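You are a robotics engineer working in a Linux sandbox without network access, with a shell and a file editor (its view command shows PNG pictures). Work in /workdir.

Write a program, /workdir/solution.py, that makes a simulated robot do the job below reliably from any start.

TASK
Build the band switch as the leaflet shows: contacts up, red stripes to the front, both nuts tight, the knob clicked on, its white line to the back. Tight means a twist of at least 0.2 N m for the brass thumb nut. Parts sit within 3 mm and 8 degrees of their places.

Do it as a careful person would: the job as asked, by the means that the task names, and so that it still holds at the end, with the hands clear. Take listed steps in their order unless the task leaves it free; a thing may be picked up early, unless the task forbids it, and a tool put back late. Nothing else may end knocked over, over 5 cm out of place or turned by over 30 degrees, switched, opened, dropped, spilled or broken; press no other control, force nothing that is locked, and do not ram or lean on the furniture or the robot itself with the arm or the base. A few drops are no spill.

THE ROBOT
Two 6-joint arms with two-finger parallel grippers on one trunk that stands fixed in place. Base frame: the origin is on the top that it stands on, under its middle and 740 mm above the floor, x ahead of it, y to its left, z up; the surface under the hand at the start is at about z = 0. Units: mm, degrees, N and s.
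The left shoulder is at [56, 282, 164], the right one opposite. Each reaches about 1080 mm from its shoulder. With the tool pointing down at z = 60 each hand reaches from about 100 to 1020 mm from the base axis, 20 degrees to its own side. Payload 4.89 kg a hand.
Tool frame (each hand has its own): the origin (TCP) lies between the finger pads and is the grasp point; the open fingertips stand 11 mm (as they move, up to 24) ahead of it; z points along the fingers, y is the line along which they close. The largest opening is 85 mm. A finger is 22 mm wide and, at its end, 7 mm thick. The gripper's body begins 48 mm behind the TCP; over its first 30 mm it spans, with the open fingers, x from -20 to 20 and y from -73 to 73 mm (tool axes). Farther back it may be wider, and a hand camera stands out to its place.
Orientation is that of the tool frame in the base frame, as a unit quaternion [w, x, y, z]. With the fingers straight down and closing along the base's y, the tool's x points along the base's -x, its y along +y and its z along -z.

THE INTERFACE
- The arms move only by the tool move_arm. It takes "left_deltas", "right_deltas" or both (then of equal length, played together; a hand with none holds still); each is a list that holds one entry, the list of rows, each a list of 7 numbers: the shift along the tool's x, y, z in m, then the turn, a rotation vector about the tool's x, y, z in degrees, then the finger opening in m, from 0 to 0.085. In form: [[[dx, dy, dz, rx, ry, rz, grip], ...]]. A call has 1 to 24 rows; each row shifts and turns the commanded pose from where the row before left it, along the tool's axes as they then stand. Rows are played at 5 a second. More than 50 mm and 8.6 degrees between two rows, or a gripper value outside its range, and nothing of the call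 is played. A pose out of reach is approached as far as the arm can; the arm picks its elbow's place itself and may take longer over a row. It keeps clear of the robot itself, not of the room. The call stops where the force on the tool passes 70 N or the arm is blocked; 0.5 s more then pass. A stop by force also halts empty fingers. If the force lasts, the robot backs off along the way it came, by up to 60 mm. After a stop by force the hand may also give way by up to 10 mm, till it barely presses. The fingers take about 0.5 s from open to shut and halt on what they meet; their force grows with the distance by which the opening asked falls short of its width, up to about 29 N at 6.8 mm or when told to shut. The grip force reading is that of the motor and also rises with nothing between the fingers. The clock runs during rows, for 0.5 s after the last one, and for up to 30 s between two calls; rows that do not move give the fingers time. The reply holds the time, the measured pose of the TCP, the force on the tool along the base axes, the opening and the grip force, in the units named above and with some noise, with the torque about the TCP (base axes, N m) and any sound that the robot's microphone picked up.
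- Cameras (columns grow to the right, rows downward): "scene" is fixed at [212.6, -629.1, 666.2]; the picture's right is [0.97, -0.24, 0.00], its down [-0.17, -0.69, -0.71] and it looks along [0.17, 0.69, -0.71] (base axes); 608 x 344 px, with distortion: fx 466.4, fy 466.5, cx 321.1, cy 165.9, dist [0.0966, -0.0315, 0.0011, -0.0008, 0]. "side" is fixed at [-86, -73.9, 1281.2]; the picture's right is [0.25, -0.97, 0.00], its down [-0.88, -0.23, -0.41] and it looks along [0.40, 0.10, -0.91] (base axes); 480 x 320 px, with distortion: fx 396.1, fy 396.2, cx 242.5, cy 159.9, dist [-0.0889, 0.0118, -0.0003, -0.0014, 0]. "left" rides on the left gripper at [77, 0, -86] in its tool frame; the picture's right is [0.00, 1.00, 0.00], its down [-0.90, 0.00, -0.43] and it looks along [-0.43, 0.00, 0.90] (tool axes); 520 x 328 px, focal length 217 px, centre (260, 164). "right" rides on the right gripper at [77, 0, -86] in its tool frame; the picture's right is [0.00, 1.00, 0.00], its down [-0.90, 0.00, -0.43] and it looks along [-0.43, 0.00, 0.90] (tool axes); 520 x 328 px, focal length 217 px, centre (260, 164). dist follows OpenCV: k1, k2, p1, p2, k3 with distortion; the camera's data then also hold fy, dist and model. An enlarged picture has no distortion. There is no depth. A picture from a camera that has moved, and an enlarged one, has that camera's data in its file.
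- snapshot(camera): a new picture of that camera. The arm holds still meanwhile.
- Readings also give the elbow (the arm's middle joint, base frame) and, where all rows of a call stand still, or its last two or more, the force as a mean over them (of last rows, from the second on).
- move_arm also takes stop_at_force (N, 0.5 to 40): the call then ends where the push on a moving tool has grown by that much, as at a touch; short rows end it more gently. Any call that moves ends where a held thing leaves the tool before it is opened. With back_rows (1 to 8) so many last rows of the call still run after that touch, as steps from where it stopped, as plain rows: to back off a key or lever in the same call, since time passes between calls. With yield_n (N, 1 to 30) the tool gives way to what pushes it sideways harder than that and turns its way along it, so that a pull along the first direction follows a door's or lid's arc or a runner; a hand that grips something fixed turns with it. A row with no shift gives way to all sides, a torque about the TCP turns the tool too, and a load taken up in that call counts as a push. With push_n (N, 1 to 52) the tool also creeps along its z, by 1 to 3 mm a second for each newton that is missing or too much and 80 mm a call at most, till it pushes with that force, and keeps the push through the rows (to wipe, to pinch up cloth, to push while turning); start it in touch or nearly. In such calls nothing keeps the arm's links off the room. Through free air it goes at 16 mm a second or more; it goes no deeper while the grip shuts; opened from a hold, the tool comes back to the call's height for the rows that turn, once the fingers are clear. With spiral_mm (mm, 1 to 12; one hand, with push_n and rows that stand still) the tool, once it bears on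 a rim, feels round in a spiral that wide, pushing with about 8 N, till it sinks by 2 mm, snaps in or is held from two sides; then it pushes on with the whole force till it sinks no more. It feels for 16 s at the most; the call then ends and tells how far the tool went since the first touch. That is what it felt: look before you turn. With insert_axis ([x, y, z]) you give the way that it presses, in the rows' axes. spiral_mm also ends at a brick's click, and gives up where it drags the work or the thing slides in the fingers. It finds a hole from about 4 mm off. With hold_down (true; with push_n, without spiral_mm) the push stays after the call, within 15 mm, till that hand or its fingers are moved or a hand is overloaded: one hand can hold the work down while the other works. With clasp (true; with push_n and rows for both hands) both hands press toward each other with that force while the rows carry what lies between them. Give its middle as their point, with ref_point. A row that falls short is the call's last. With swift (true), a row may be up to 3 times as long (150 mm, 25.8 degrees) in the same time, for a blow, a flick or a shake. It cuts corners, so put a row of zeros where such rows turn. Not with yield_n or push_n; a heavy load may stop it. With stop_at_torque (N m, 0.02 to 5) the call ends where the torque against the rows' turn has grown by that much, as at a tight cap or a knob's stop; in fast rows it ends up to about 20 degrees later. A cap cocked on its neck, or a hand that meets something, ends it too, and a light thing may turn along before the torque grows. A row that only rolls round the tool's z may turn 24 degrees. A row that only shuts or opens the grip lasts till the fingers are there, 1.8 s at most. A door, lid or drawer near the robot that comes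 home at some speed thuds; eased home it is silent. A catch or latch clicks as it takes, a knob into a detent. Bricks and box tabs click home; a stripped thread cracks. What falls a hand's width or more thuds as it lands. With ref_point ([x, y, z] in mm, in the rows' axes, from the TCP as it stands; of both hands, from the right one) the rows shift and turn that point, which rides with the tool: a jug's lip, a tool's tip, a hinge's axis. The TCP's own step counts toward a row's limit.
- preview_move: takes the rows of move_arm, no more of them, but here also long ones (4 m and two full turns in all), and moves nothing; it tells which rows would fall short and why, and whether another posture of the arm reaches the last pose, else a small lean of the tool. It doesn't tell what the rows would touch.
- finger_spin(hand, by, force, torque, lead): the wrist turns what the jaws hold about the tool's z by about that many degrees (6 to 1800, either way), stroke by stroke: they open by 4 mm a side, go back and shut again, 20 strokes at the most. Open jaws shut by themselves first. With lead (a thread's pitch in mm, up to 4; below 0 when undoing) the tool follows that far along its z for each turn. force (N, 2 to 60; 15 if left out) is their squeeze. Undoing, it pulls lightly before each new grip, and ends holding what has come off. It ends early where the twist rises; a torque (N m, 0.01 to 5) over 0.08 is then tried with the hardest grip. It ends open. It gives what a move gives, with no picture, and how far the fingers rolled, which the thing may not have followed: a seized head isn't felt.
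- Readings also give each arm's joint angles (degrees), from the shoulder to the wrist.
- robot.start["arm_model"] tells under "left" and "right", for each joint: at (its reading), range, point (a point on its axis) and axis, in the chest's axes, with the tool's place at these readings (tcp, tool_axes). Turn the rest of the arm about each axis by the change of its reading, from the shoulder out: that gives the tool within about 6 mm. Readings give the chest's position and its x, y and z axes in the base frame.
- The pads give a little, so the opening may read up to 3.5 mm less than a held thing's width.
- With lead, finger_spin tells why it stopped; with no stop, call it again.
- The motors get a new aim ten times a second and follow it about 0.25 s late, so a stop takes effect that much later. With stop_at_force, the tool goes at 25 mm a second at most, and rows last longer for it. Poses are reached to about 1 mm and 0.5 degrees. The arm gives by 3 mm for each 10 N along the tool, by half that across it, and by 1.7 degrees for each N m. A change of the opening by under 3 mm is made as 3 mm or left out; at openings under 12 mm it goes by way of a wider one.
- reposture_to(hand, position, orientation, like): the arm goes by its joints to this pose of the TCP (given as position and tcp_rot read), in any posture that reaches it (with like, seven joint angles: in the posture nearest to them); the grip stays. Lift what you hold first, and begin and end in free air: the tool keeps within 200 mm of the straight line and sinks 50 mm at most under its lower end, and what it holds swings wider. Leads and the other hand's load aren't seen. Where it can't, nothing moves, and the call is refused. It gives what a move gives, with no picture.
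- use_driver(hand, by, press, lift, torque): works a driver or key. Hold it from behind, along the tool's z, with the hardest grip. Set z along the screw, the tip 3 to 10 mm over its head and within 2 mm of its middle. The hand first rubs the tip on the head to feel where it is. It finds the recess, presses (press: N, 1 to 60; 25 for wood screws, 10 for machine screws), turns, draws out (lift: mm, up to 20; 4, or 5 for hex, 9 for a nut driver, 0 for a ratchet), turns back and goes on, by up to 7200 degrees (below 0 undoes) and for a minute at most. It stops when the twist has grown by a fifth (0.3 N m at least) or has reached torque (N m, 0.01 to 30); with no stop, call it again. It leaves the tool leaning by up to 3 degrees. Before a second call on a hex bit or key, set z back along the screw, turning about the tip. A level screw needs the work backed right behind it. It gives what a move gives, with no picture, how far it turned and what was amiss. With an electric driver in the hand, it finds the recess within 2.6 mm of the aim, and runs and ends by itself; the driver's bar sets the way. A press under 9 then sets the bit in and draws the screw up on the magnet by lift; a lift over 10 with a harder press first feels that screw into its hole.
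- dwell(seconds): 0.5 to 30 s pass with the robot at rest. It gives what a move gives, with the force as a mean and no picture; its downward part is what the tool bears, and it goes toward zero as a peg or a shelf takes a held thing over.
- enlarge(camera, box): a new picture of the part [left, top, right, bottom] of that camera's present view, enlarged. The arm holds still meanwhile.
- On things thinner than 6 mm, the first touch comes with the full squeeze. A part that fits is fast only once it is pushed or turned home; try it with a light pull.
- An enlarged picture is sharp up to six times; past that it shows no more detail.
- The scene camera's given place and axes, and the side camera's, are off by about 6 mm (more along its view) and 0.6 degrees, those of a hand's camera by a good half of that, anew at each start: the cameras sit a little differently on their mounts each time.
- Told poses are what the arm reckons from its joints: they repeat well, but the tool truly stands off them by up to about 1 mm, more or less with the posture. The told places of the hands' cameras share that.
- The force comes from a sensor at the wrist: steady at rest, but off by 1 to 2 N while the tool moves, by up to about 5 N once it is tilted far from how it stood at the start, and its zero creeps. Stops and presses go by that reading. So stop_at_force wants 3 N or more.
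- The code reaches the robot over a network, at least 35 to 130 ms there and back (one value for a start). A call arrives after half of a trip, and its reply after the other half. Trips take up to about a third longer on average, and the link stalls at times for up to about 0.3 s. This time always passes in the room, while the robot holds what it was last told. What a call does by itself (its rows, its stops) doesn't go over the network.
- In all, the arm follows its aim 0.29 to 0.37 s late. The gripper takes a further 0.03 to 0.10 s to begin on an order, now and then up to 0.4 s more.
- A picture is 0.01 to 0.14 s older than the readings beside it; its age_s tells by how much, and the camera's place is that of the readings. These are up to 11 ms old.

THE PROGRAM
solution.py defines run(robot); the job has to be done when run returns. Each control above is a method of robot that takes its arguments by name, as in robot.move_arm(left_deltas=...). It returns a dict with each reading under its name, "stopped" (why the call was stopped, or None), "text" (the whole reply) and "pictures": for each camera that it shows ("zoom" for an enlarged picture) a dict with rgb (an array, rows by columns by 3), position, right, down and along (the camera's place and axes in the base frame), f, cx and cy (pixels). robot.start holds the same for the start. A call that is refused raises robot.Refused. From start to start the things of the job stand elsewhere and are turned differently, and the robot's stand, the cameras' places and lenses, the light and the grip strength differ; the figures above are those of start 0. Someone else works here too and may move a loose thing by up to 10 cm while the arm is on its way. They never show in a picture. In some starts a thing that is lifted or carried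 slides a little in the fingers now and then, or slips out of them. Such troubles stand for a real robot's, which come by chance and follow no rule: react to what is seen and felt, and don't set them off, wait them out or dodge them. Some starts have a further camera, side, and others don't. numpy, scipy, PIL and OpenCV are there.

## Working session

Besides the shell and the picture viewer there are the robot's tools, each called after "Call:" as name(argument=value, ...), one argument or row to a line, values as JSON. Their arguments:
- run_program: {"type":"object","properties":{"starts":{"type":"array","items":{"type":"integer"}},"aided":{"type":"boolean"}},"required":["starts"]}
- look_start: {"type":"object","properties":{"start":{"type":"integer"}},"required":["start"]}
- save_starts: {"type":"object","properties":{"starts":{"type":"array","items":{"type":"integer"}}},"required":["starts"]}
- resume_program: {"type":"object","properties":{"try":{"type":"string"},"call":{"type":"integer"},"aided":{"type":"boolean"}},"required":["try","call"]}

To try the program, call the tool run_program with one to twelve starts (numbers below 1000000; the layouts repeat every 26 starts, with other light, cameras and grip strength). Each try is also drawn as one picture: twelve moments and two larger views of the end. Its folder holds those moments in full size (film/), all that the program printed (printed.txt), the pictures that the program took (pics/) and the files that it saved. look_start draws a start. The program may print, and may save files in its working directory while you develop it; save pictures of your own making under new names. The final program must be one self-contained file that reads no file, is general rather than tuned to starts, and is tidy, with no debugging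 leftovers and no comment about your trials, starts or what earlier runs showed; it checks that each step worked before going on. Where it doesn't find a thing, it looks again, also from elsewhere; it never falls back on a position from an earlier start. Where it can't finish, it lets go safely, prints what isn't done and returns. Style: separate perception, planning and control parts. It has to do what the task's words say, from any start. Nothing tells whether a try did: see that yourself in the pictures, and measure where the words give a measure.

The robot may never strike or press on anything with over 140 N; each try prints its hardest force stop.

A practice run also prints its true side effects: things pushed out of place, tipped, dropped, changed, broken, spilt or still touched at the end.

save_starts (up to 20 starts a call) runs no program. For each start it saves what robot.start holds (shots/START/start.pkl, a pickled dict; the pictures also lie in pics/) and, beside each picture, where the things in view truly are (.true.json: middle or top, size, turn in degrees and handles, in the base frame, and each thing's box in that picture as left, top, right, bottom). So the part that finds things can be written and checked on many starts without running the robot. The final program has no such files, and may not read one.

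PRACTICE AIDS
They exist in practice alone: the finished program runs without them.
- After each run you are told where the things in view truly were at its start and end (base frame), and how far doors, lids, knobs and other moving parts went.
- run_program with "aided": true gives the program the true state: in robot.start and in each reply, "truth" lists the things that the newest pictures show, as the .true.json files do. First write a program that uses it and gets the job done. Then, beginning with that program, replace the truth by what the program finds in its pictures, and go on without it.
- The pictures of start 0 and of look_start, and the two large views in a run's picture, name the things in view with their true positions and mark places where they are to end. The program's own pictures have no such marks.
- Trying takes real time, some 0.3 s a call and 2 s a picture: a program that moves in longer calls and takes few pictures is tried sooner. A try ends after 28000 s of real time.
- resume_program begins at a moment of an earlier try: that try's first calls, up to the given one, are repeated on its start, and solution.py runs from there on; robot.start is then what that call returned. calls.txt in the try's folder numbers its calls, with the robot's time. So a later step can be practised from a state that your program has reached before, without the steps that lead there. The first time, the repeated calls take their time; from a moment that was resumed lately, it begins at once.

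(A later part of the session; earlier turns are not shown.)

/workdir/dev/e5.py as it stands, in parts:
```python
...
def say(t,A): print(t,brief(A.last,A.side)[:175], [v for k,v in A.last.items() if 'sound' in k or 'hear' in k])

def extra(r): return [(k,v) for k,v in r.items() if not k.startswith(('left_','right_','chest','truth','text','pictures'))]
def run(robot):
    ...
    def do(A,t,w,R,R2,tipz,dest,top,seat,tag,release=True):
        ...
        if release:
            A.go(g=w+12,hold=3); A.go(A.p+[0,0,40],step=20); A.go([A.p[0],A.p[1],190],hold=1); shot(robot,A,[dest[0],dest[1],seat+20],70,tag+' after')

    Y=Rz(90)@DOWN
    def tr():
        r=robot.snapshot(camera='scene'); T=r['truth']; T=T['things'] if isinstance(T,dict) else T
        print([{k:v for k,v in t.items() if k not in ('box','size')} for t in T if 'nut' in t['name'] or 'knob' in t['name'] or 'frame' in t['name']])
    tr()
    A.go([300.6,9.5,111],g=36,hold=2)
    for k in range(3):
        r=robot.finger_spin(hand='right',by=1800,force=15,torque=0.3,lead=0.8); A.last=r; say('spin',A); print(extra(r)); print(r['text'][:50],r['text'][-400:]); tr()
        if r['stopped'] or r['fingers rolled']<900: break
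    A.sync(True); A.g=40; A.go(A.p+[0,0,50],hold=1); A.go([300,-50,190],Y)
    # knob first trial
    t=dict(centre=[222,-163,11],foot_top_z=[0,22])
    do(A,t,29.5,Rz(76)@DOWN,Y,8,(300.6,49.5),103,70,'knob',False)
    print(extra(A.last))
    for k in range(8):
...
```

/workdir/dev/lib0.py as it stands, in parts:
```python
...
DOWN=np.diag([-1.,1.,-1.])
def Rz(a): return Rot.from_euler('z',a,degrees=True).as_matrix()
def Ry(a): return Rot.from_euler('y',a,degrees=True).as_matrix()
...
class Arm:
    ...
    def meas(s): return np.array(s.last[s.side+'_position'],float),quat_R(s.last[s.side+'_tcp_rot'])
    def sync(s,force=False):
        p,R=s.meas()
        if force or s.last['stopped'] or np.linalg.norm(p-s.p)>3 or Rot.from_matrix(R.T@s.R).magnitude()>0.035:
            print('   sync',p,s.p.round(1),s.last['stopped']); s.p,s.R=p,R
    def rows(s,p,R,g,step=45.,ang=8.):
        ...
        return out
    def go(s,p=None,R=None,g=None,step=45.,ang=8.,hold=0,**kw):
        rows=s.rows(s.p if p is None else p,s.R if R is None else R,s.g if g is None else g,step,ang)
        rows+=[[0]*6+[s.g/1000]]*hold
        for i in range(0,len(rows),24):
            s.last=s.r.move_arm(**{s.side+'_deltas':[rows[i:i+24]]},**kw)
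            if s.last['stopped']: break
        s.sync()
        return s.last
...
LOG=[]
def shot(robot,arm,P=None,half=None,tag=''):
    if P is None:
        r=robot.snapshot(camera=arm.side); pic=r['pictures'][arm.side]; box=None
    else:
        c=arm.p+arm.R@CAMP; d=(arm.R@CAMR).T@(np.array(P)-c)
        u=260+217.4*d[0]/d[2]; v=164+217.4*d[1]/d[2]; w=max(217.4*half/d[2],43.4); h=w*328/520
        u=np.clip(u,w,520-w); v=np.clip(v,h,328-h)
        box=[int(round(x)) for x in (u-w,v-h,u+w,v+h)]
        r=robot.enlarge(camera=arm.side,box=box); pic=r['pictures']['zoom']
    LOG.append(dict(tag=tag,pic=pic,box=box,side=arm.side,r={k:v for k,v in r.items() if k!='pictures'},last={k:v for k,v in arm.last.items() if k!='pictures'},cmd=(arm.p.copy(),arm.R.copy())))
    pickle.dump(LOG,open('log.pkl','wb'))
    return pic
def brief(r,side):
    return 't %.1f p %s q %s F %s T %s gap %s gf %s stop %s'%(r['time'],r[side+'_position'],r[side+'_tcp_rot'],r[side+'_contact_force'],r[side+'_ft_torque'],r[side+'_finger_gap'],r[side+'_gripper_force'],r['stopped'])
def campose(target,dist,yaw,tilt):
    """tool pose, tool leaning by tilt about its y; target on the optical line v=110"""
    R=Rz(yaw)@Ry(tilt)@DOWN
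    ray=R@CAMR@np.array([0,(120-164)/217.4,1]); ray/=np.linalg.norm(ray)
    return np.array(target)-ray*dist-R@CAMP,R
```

```bash
cd /workdir; python3 - <<'E'
s=open('dev/e5.py').read()
s=s[:s.index("    tr()\n    A.go([300.6")]+'''
    A.go(A.p+[0,0,50],g=40,hold=1); A.go([300,-50,190],Y)
    t=dict(centre=[220,-93,7],foot_top_z=[0,13])
    do(A,t,25,Y,Y,3.5,(300.5,89.3),90,82,'nut',False)
    A.sync(True)
    for k in range(3):
        r=A.go(A.p+[0,0,-1],hold=3); say('push',A)
        if r['right_contact_force'][2]>4: break
    tr()
    def spin(a,dz,n,**kw):
        r=robot.move_arm(right_deltas=[[[0,0,dz/n/1000,0,0,a/n,A.g/1000]]*n],**kw); A.last=r; A.sync(True); say('spin',A); print(extra(r)[2:])
    spin(192,0,8,push_n=3); tr()
    for k in range(8):
        A.go(g=33,hold=0); spin(-312,0,13); A.go(g=15,hold=1); say('regrip',A); spin(312,0.87,13,stop_at_torque=0.1); tr()
        if A.last['stopped']: break
    for k in range(4):
        spin(4,0,2); r=robot.dwell(seconds=0.5); A.last=r; say('  ',A)
    tr()
    A.go(g=36,hold=1); A.go(A.p+[0,0,50]); A.go([300,-50,190],Rz(0)@DOWN)
    t=dict(centre=[222,-163,11],foot_top_z=[0,22])
    do(A,t,29.5,Rz(76)@DOWN,Y,8,(300.4,49.5),103,98,'knob',False)
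    A.go(A.p+[0,0,-25],step=3,stop_at_force=8); say('down',A)
    for k in range(12):
        r=A.go(A.p+[0,0,-1.5],hold=2,stop_at_force=40); say('push',A); print(extra(r)[2:])
        if r['right_contact_force'][2]>30: break
    tr()
    A.sync(True)
    for k in range(4):
        r=A.go(A.p+[0,0,1.5],hold=2,stop_at_force=40); say('pull',A); print(extra(r)[2:])
        if r['right_contact_force'][2]<-4: break
    tr()
    A.go(g=42,hold=3); A.go(A.p+[0,0,40],hold=2); shot(robot,A,[300,50,100],70,'knob after'); tr()
'''
s=s.replace("print([{k:v for k,v in t.items() if k not in ('box','size')} for t in T if 'nut' in t['name'] or 'knob' in t['name'] or 'frame' in t['name']])","print([(t['name'][-4:],t['centre'],t['yaw'],t['foot_top_z'][0]) for t in T if 'nut' in t['name'] or 'knob' in t['name'] or 'frame' in t['name']])")
open('dev/e6.py','w').write(s)
s=open('dev/lib0.py').read()
s=s.replace("np.linalg.norm(p-s.p)>3 or","np.linalg.norm(p-s.p)>12 or").replace("print('   sync',p,s.p.round(1),s.last['stopped']); ","")
open('dev/lib0.py','w').write(s)
E
cat dev/lib0.py dev/e6.py > solution.py
```

```text
(no output)
```

Call:
resume_program(
  try="009_start0",
  call=235,
  aided=true,
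)

```text
start 0: the program ran to its end; ended at 599 s after 106 calls; force stops 0; side effects: none; picture: runs/011_start0/film.png
truly, at the start (base frame, mm): white wafer middle [337.0, 236.0, 21.0], turned -72.0 degrees; brown wafer middle [253.0, 209.0, 21.0], turned -72.0 degrees; blue dial plate middle [421.0, 262.0, 20.0], turned -72.0 degrees; long white spacer middle [428.0, -124.0, 18.0], turned -74.0 degrees; short brass spacer middle [441.0, -172.0, 15.0], turned -74.0 degrees; long white spacer middle [454.0, -220.0, 18.0], turned -74.0 degrees; long white spacer middle [375.0, -139.0, 18.0], turned -74.0 degrees; short brass spacer middle [388.0, -187.0, 15.0], turned -74.0 degrees; long white spacer middle [401.0, -235.0, 18.0], turned -74.0 degrees; brass thumb nut middle [408.0, -52.0, 7.0], turned -73.0 degrees; brass thumb nut middle [220.0, -93.0, 7.0], turned -88.0 degrees; pointer knob middle [222.0, -163.0, 11.0], turned -104.0 degrees; peg board middle [414.0, -180.0, 9.0], turned -74.0 degrees; leaflet middle [634.0, 50.0, 133.0], turned -90.0 degrees; switch part carton middle [670.0, 520.0, 35.0], turned -85.0 degrees; wafer rest middle [337.0, 236.0, 9.0], turned -72.0 degrees
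truly, at the end (base frame, mm): white wafer middle [301.0, 50.0, 30.0], turned -90.0 degrees; brown wafer middle [301.0, 50.0, 55.0], turned -90.0 degrees; blue dial plate middle [300.0, 50.0, 79.0], turned -91.0 degrees; long white spacer middle [301.0, 10.0, 43.0], turned -69.0 degrees; short brass spacer middle [300.0, 10.0, 21.0], turned -66.0 degrees; long white spacer middle [301.0, 10.0, 68.0], turned -70.0 degrees; brass thumb nut middle [301.0, 10.0, 88.0], turned -88.0 degrees; brass thumb nut middle [301.0, 90.0, 88.0], turned 139.0 degrees; pointer knob middle [301.0, 50.0, 98.0], turned -91.0 degrees; switch frame middle [301.0, 50.0, 55.0], turned -90.0 degrees; wafer rest middle [337.0, 236.0, 9.0], turned -72.0 degrees; peg board middle [414.0, -180.0, 9.0], turned -75.0 degrees; leaflet middle [634.0, 50.0, 133.0], turned -90.0 degrees; switch part carton middle [670.0, 520.0, 35.0], turned -85.0 degrees
ht joints allow a turn about the tool's z of", [210.0, -130.0]), ('heard', 'snap')]
push t 584.7 p [300.6, 49.8, 115.8] q [0.001, -0.705, 0.71, 0.002] F [-1.6, -0.1, 19.4] T [-0.05, 0.16, 0.04] gap 29.9 gf 28.5 stop None []
[("right joints allow a turn about the tool's z of", [210.0, -130.0])]
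push t 586.0 p [300.8, 50.2, 113.8] q [0.001, -0.705, 0.71, 0.002] F [-1.7, 0.2, 18.9] T [-0.13, 0.14, 0.04] gap 29.9 gf 28.3 stop None []
[("right joints allow a turn about the tool's z of", [210.0, -130.0])]
push t 587.3 p [300.7, 50.4, 113.2] q [0.001, -0.705, 0.71, 0.002] F [-2.1, -0.5, 20.6] T [-0.05, 0.13, 0.04] gap 29.9 gf 28.5 stop None []
[("right joints allow a turn about the tool's z of", [210.0, -130.0])]
push t 588.6 p [300.6, 50.2, 111.6] q [0.001, -0.705, 0.71, 0.002] F [-1.5, 0.0, 20.8] T [-0.13, 0.2, 0.03] gap 29.9 gf 28.5 stop None []
[("right joints allow a turn about the tool's z of", [210.0, -130.0])]
push t 589.9 p [300.9, 50.5, 110.2] q [0.001, -0.705, 0.71, 0.002] F [-1.3, -0.3, 21.5] T [-0.09, 0.22, 0.02] gap 29.9 gf 28.0 stop None []
[("right joints allow a turn about the tool's z of", [210.0, -130.0])]
[(' nut', [301.0, 10.0, 88.0], -88.0, 81.0), (' nut', [301.0, 90.0, 88.0], 139.0, 81.0), ('knob', [301.0, 50.0, 98.0], -91.0, 87.0), ('rame', [301.0, 50.0, 54.0], -90.0, 6.0)]
pull t 591.3 p [300.9, 50.5, 110.2] q [0.001, -0.705, 0.71, 0.002] F [-0.6, 0.6, 16.9] T [-0.06, 0.18, 0.02] gap 29.9 gf 28.1 stop None []
[("right joints allow a turn about the tool's z of", [210.0, -130.0])]
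pull t 592.6 p [300.9, 50.5, 110.2] q [0.001, -0.705, 0.71, 0.002] F [-0.3, 1.3, 14.6] T [-0.06, 0.14, 0.02] gap 29.9 gf 28.1 stop None []
[("right joints allow a turn about the tool's z of", [210.0, -130.0])]
pull t 593.9 p [300.9, 50.5, 110.2] q [0.001, -0.705, 0.71, 0.002] F [0.9, 2.5, 9.5] T [-0.06, 0.17, 0.03] gap 29.9 gf 28.4 stop None []
[("right joints allow a turn about the tool's z of", [210.0, -130.0])]
pull t 595.2 p [300.9, 50.4, 110.2] q [0.001, -0.705, 0.71, 0.002] F [1.0, 2.8, 7.0] T [-0.01, 0.08, 0.02] gap 29.9 gf 28.1 stop None []
[("right joints allow a turn about the tool's z of", [210.0, -130.0])]
[(' nut', [301.0, 10.0, 88.0], -88.0, 81.0), (' nut', [301.0, 90.0, 88.0], 139.0, 81.0), ('knob', [301.0, 50.0, 98.0], -91.0, 87.0), ('rame', [301.0, 50.0, 55.0], -90.0, 6.0)]
[(' nut', [301.0, 10.0, 88.0], -88.0, 81.0), (' nut', [301.0, 90.0, 88.0], 139.0, 81.0), ('knob', [301.0, 50.0, 98.0], -91.0, 87.0), ('rame', [301.0, 50.0, 55.0], -90.0, 6.0)]
```

```bash
cd /workdir; cat runs/011*/printed.txt | sed -E 's/\("right joints allow[^)]*\)//; s/ q \[[^]]*\]//' | grep -v '^\[\]' | cut -c1-220 | head -70
```

```text
nut grip t 470.4 p [220.1, -93.3, 27.0] F [0.7, 0.5, 1.1] T [-0.08, 0.11, 0.03] gap 25.5 gf 28.4 stop None []
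lift t 473.1 p [219.6, -93.3, 146.2] F [0.7, 0.3, 0.7] T [-0.04, 0.11, 0.0] gap 25.5 gf 28.9 stop None []
hover t 477.5 p [300.6, 89.3, 122.2] F [0.7, 0.4, 0.8] T [-0.07, 0.11, 0.03] gap 25.5 gf 28.6 stop None []
down: bottom z 85.0 t 479.1 p [300.6, 89.6, 112.3] F [0.5, -0.1, 1.8] T [0.05, 0.04, 0.02] gap 25.5 gf 28.7 stop stopped in row 4 (right hand): the force on the t []
push t 480.6 p [300.6, 89.6, 112.3] F [-0.1, -0.5, 3.7] T [0.01, 0.04, 0.02] gap 25.5 gf 28.3 stop None []
push t 482.1 p [300.6, 89.7, 112.3] F [-0.3, -0.8, 6.1] T [-0.03, 0.06, 0.03] gap 25.5 gf 28.3 stop None []
[(' nut', [301.0, 10.0, 88.0], -88.0, 81.0), (' nut', [301.0, 90.0, 92.0], -87.0, 86.0), ('knob', [222.0, -163.0, 11.0], -104.0, 0.0), ('rame', [301.0, 49.0, 55.0], -90.0, 6.0)]
spin t 484.8 p [300.5, 89.5, 111.9] F [0.8, 0.3, 1.4] T [-0.02, 0.12, 0.06] gap 25.5 gf 28.5 stop None []
[(' nut', [301.0, 10.0, 88.0], -88.0, 81.0), (' nut', [301.0, 90.0, 92.0], 81.0, 85.0), ('knob', [222.0, -163.0, 11.0], -104.0, 0.0), ('rame', [301.0, 50.0, 55.0], -90.0, 6.0)]
spin t 489.3 p [301.0, 89.4, 111.3] F [0.7, 0.5, 1.0] T [-0.08, 0.11, 0.02] gap 33.7 gf 0.0 stop None []
regrip t 490.6 p [300.9, 89.6, 111.4] F [0.1, 1.1, 1.4] T [0.02, 0.11, 0.02] gap 25.5 gf 29.0 stop None []
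spin t 495.1 p [300.8, 89.4, 110.9] F [0.2, -0.3, 4.1] T [-0.05, 0.09, 0.04] gap 25.5 gf 28.1 stop None []
[(' nut', [301.0, 9.0, 88.0], -88.0, 81.0), (' nut', [301.0, 89.0, 91.0], 128.0, 84.0), ('knob', [222.0, -163.0, 11.0], -104.0, 0.0), ('rame', [301.0, 49.0, 55.0], -90.0, 6.0)]
spin t 499.5 p [300.6, 89.5, 110.1] F [1.1, 0.9, 0.9] T [-0.12, 0.17, 0.03] gap 33.3 gf 0.1 stop None []
regrip t 500.8 p [300.4, 89.7, 110.3] F [0.5, 1.6, 1.3] T [-0.13, 0.05, 0.02] gap 25.2 gf 25.8 stop None []
spin t 504.1 p [300.8, 89.7, 109.5] F [0.6, -0.2, 4.1] T [-0.05, 0.08, 0.05] gap 25.2 gf 25.7 stop None []
[(' nut', [301.0, 10.0, 88.0], -88.0, 81.0), (' nut', [300.0, 90.0, 90.0], 176.0, 84.0), ('knob', [222.0, -163.0, 11.0], -104.0, 0.0), ('rame', [301.0, 50.0, 55.0], -90.0, 6.0)]
spin t 508.6 p [300.5, 89.7, 108.5] F [0.2, 0.3, 1.1] T [-0.04, 0.03, 0.03] gap 33.3 gf 0.2 stop None []
regrip t 509.9 p [300.4, 89.8, 109.1] F [0.2, 0.9, 1.1] T [-0.06, 0.08, 0.03] gap 25.2 gf 24.4 stop None []
spin t 513.1 p [300.7, 89.6, 107.8] F [0.2, 0.8, 1.0] T [-0.07, 0.04, 0.0] gap 23.5 gf 28.2 stop None []
[(' nut', [301.0, 10.0, 88.0], -88.0, 81.0), (' nut', [301.0, 90.0, 90.0], -124.0, 83.0), ('knob', [222.0, -163.0, 11.0], -104.0, 0.0), ('rame', [301.0, 50.0, 55.0], -90.0, 6.0)]
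spin t 517.6 p [300.9, 89.6, 107.5] F [0.5, 0.5, 0.8] T [-0.07, 0.08, 0.03] gap 32.6 gf 0.0 stop None []
regrip t 518.9 p [300.8, 89.6, 107.6] F [0.5, 0.5, 1.4] T [-0.09, 0.15, 0.03] gap 23.5 gf 22.7 stop None []
spin t 522.3 p [300.7, 89.8, 106.9] F [0.2, 1.1, 3.9] T [-0.15, 0.13, 0.04] gap 23.5 gf 23.5 stop None []
[(' nut', [301.0, 10.0, 88.0], -88.0, 81.0), (' nut', [301.0, 90.0, 89.0], -79.0, 82.0), ('knob', [222.0, -163.0, 11.0], -104.0, 0.0), ('rame', [301.0, 50.0, 55.0], -90.0, 6.0)]
spin t 526.8 p [300.6, 89.3, 106.8] F [0.5, 0.6, 1.1] T [-0.07, 0.08, 0.02] gap 32.6 gf 0.1 stop None []
regrip t 528.6 p [300.5, 89.5, 106.9] F [0.2, 0.1, 3.1] T [0.12, 0.07, 0.02] gap 23.5 gf 29.0 stop None []
spin t 531.9 p [300.8, 89.3, 106.2] F [0.0, 0.4, 3.8] T [-0.01, 0.06, 0.05] gap 23.5 gf 28.1 stop None []
[(' nut', [301.0, 9.0, 88.0], -88.0, 81.0), (' nut', [301.0, 89.0, 88.0], -34.0, 82.0), ('knob', [222.0, -163.0, 11.0], -104.0, 0.0), ('rame', [301.0, 49.0, 55.0], -90.0, 6.0)]
spin t 536.4 p [300.7, 89.4, 104.9] F [1.0, 0.0, 1.4] T [0.02, 0.16, 0.01] gap 32.6 gf 0.0 stop None []
regrip t 537.7 p [300.7, 89.4, 105.1] F [1.2, 0.4, 1.5] T [-0.01, 0.18, 0.02] gap 23.5 gf 23.1 stop None []
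spin t 540.0 p [300.7, 89.6, 104.8] F [-0.4, 0.6, 1.8] T [-0.1, 0.02, 0.01] gap 23.5 gf 22.9 stop stopped in row 8 (right hand): the torque grew by t []
[, ('stopped in row 8 (right hand)', 'the torque grew by the amount asked; the commanded pose is now the measured one')]
[(' nut', [301.0, 10.0, 88.0], -88.0, 81.0), (' nut', [300.0, 90.0, 88.0], 154.0, 81.0), ('knob', [222.0, -163.0, 11.0], -104.0, 0.0), ('rame', [300.0, 50.0, 55.0], -90.0, 6.0)]
spin t 541.2 p [300.7, 89.6, 104.7] F [1.1, 0.2, 1.1] T [-0.02, 0.16, 0.08] gap 23.5 gf 23.1 stop None []
   t 542.3 p [300.7, 89.6, 104.7] F [1.3, 0.7, 1.3] T [-0.09, 0.18, 0.05] gap 23.5 gf 23.0 stop None []
spin t 543.4 p [300.7, 89.6, 104.7] F [0.6, 0.4, 0.9] T [-0.05, 0.06, 0.05] gap 23.5 gf 22.9 stop None []
   t 544.5 p [300.7, 89.6, 104.7] F [0.6, 0.4, 0.9] T [-0.05, 0.07, 0.03] gap 23.5 gf 23.1 stop None []
spin t 545.6 p [300.7, 89.6, 104.7] F [1.1, 0.2, 1.0] T [-0.03, 0.15, 0.08] gap 23.5 gf 23.5 stop None []
   t 546.7 p [300.7, 89.6, 104.7] F [0.9, -0.1, 0.9] T [0.02, 0.13, 0.06] gap 23.5 gf 23.4 stop None []
spin t 547.8 p [300.7, 89.5, 104.7] F [1.1, 0.2, 1.6] T [-0.04, 0.14, 0.07] gap 23.5 gf 23.1 stop None []
   t 548.9 p [300.7, 89.6, 104.7] F [1.1, 0.1, 1.3] T [0.0, 0.14, 0.06] gap 23.5 gf 23.3 stop None []
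[(' nut', [300.0, 10.0, 88.0], -88.0, 81.0), (' nut', [300.0, 90.0, 88.0], 139.0, 81.0), ('knob', [222.0, -163.0, 11.0], -104.0, 0.0), ('rame', [300.0, 50.0, 55.0], -90.0, 6.0)]
knob grip t 564.8 p [222.0, -163.5, 32.0] F [0.9, 0.4, 0.9] T [-0.04, 0.13, 0.01] gap 29.9 gf 28.3 stop None []
lift t 567.5 p [221.6, -163.6, 152.8] F [0.9, 0.4, 0.2] T [-0.05, 0.14, 0.01] gap 29.9 gf 28.2 stop None []
hover t 571.0 p [300.3, 49.7, 139.6] F [0.7, 0.0, 1.7] T [0.0, 0.12, 0.02] gap 29.9 gf 28.6 stop None []
down: bottom z 102.3 t 572.4 p [300.8, 49.8, 133.8] F [0.9, 0.5, 0.5] T [-0.06, 0.14, 0.01] gap 29.9 gf 28.7 stop stopped in row 3 (right hand): the force on the to []
down t 574.4 p [300.9, 49.9, 120.4] F [0.8, 0.8, 1.6] T [-0.12, 0.14, 0.03] gap 29.9 gf 28.5 stop stopped in row 7 (right hand): the force on the to []
push t 575.6 p [300.9, 49.9, 120.3] F [0.4, 0.6, 3.2] T [-0.12, 0.12, 0.03] gap 29.9 gf 28.6 stop None []
push t 576.9 p [301.0, 50.0, 120.2] F [-0.3, -0.6, 8.6] T [-0.13, 0.15, 0.03] gap 29.9 gf 28.8 stop None []
push t 578.2 p [301.0, 50.0, 120.2] F [-0.7, -1.2, 10.6] T [-0.14, 0.16, 0.02] gap 29.9 gf 28.8 stop None []
push t 579.6 p [301.1, 50.1, 120.0] F [-1.3, -2.5, 15.5] T [-0.11, 0.23, 0.04] gap 29.9 gf 28.5 stop None []
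push t 580.9 p [301.2, 49.9, 119.6] F [-0.8, 0.4, 17.1] T [-0.08, 0.21, 0.03] gap 29.9 gf 28.7 stop None []
push t 582.1 p [301.2, 49.8, 118.9] F [-1.2, 0.6, 17.6] T [-0.09, 0.13, 0.02] gap 29.9 gf 28.5 stop None []
push t 583.4 p [300.8, 49.9, 116.2] F [-1.8, -2.6, 18.6] T [-0.13, 0.17, 0.04] gap 29.9 gf 28.3 stop None ['snap']
[, ('heard', 'snap')]
push t 584.7 p [300.6, 49.8, 115.8] F [-1.6, -0.1, 19.4] T [-0.05, 0.16, 0.04] gap 29.9 gf 28.5 stop None []
push t 586.0 p [300.8, 50.2, 113.8] F [-1.7, 0.2, 18.9] T [-0.13, 0.14, 0.04] gap 29.9 gf 28.3 stop None []
push t 587.3 p [300.7, 50.4, 113.2] F [-2.1, -0.5, 20.6] T [-0.05, 0.13, 0.04] gap 29.9 gf 28.5 stop None []
push t 588.6 p [300.6, 50.2, 111.6] F [-1.5, 0.0, 20.8] T [-0.13, 0.2, 0.03] gap 29.9 gf 28.5 stop None []
push t 589.9 p [300.9, 50.5, 110.2] F [-1.3, -0.3, 21.5] T [-0.09, 0.22, 0.02] gap 29.9 gf 28.0 stop None []
[(' nut', [301.0, 10.0, 88.0], -88.0, 81.0), (' nut', [301.0, 90.0, 88.0], 139.0, 81.0), ('knob', [301.0, 50.0, 98.0], -91.0, 87.0), ('rame', [301.0, 50.0, 54.0], -90.0, 6.0)]
pull t 591.3 p [300.9, 50.5, 110.2] F [-0.6, 0.6, 16.9] T [-0.06, 0.18, 0.02] gap 29.9 gf 28.1 stop None []
pull t 592.6 p [300.9, 50.5, 110.2] F [-0.3, 1.3, 14.6] T [-0.06, 0.14, 0.02] gap 29.9 gf 28.1 stop None []
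pull t 593.9 p [300.9, 50.5, 110.2] F [0.9, 2.5, 9.5] T [-0.06, 0.17, 0.03] gap 29.9 gf 28.4 stop None []
pull t 595.2 p [300.9, 50.4, 110.2] F [1.0, 2.8, 7.0] T [-0.01, 0.08, 0.02] gap 29.9 gf 28.1 stop None []
[(' nut', [301.0, 10.0, 88.0], -88.0, 81.0), (' nut', [301.0, 90.0, 88.0], 139.0, 81.0), ('knob', [301.0, 50.0, 98.0], -91.0, 87.0), ('rame', [301.0, 50.0, 55.0], -90.0, 6.0)]
[(' nut', [301.0, 10.0, 88.0], -88.0, 81.0), (' nut', [301.0, 90.0, 88.0], 139.0, 81.0), ('knob', [301.0, 50.0, 98.0], -91.0, 87.0), ('rame', [301.0, 50.0, 55.0], -90.0, 6.0)]
```

```bash
cd /workdir; python3 - <<'E'
s=open('dev/lib0.py').read()
s=s.replace("    pickle.dump(LOG,open('log.pkl','wb'))\n","    pickle.dump(LOG[-1],open('log.pkl','ab'))\n")
s=s.replace("def shot(robot,arm,P=None,half=None,tag=''):\n    if P is None:","def shot(robot,arm,P=None,half=None,tag='',box=None):\n    if box is not None:\n        r=robot.enlarge(camera=arm.side,box=box); pic=r['pictures']['zoom']\n    elif P is None:")
s=s.replace("def brief(","def loadlog(f):\n    out=[]\n    with open(f,'rb') as h:\n        while 1:\n            try: out.append(pickle.load(h))\n            except EOFError: return out\ndef brief(")
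s=s.replace("    def go(s,p=None,R=None,g=None,step=45.,ang=8.,hold=0,**kw):","    def go(s,p=None,R=None,g=None,step=45.,ang=8.,hold=0,**kw):\n        if kw.get('swift'): step,ang=70,20")
open('dev/lib0.py','w').write(s)
E
cat > dev/e7.py <<'E'
def tipoff(g): return float(np.interp(g,[0,14,28,56,85],[23.9,24.3,23.7,19.6,11]))
def settle(A,p,R=None):
    p=np.array(p,float); A.go(p,R,hold=1)
    e=p-A.meas()[0]
    if np.abs(e).max()>0.4: A.go(A.p+e,hold=1)
def say(t,A): print(t,brief(A.last,A.side)[:260], A.last.get('heard',''))
def things(r):
    T=r['truth']; return T['things'] if isinstance(T,dict) else T
def run(robot):
    L=Arm(robot,'left');A=Arm(robot,'right')
    T0=things(robot.start)
    def now(): return things(LOG[-1]['r'])
    def near(n,c):
        c=[t for t in now() if t['name']==n] and min([t for t in now() if t['name']==n],key=lambda t:np.linalg.norm(np.array(t['centre'])-c))
        return c or None
    A.go([380,-140,260],Ry(8)@DOWN); L.go([380,260,260],Ry(8)@DOWN,hold=1); A.last=L.last
    shot(robot,A,tag='survey'); fr=[t for t in now() if t['name']=='switch frame']
    shot(robot,A,tag='survey',box=[130,0,390,164]); shot(robot,A,tag='survey',box=[130,110,390,274])
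    shot(robot,L,tag='survey'); fr+=[t for t in now() if t['name']=='switch frame']
    F=np.array([*fr[0]['centre'][:2],45.])
    LP=[430,430,280]; RP=[400,-300,270]
    A.go(RP,DOWN)
    for H in (L,A):
        for yaw,tilt,dist in [(0,-18,220),(90,22,230),(0,15,200),(-90,22,230)]:
            p,R=campose(F,dist,yaw,tilt); H.go(p,R,hold=2,swift=True); say('cal',H); shot(robot,H,F,105 if yaw==0 else 125,'cal')
        if H is L: L.go([330,200,230],swift=True); L.go(LP,Rz(-45)@DOWN,swift=True)
    def do(A,t,w,R,R2,tipz,dest,top,seat,tag):
        c=np.array(t['centre'],float); z0,z1=t['foot_top_z']
        for k in range(3):
            g=np.array([c[0],c[1],z0+tipz])-R[:,2]*tipoff(w)
            A.go([g[0],g[1],170],R,g=w+16,swift=True); settle(A,g+[0,0,35]); shot(robot,A,[c[0],c[1],z1],w*1.4+16,tag+' pre')
            u=near(t['name'],c)
            if u is None or np.linalg.norm(u['centre']-c)>2:
                print('MOVED',t,u); shot(robot,A,tag='moved'); print([(q['name'],q['centre']) for q in now()]); return False
            break
        off=R.T@(np.array([c[0],c[1],z0])-g)
        settle(A,g); A.go(g=0); say(tag+' grip',A)
        def check(what):
            mid=A.meas()[0]+A.meas()[1]@(off+R.T@[0,0,(z1-z0)/2])
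            shot(robot,A,mid,w*1.3+10,tag+' '+what); u=near(t['name'],mid)
            print('  ',what,A.last['stopped'],A.last.get('heard',''),A.last[A.side+'_finger_gap'],u and ((u['centre']-mid).round(1),u['tilt'],u['yaw']))
            return u
        A.go(A.p+[0,0,12],step=6)
        if not A.last['stopped']: A.go(A.p+[0,0,115-z0-12])
        check('lift')
        h=np.array([dest[0],dest[1],top+5])-R2@off
        if not A.last['stopped']: A.go([h[0],h[1],A.p[2]],R2)
        if not A.last['stopped']: settle(A,h)
        u=check('hover')
        if A.last['stopped'] or A.last[A.side+'_finger_gap']<w-4:
            A.go(g=85); A.go(A.p+[0,0,80],hold=3); shot(robot,A,tag='lost'); print('LOST',[(q['name'],q['centre'],q['tilt']) for q in now()]); return False
        A.go(A.p+[0,0,seat-top-5-3],step=5,stop_at_force=10); say('down: bottom z %.1f'%(A.meas()[0]+R2@off)[2],A)
        A.go(g=w+12); A.go(A.p-A.R[:,2]*10); A.go([A.p[0],A.p[1],170],hold=1); shot(robot,A,[dest[0],dest[1],seat+20],90,tag+' after')
        return True
    get=lambda n:[t for t in T0 if t['name']==n]
    rods=[(F[0],F[1]-40),(F[0],F[1]+40)]
    for n,seat in (('short brass spacer',14),('long white spacer',33)):
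        S=get(n)
        R=Rz(-90)@Ry(30)@DOWN; do(A,S[0],14,R,R,7,rods[0],90,seat,n[:5])
        R=Rz(90)@DOWN; do(A,S[1],14,R,R,3,rods[1],90,seat,n[:5])
        if seat==14:
            A.go(RP,Rz(0)@DOWN,swift=True); t=get('white wafer')[0]; L.go([340,250,220],Rz(-90)@Ry(25)@DOWN,swift=True)
            do(L,t,56,Rz(t['yaw'])@Ry(30)@DOWN,Rz(-90)@Ry(30)@DOWN,-3,F[:2],103,28,'white'); L.go([340,250,220],swift=True); L.go(LP,Rz(-45)@DOWN,swift=True)
    for t in get('brass thumb nut')+get('pointer knob'):
        c=np.array(t['centre']); R=Rz(0)@DOWN; A.go([c[0],c[1],170],R,g=50,swift=True); A.go([c[0],c[1],75],hold=1); shot(robot,A,c,50,t['name'][-4:]+' pre')
E
cat dev/lib0.py dev/e7.py > solution.py
```

```text
(no output)
```

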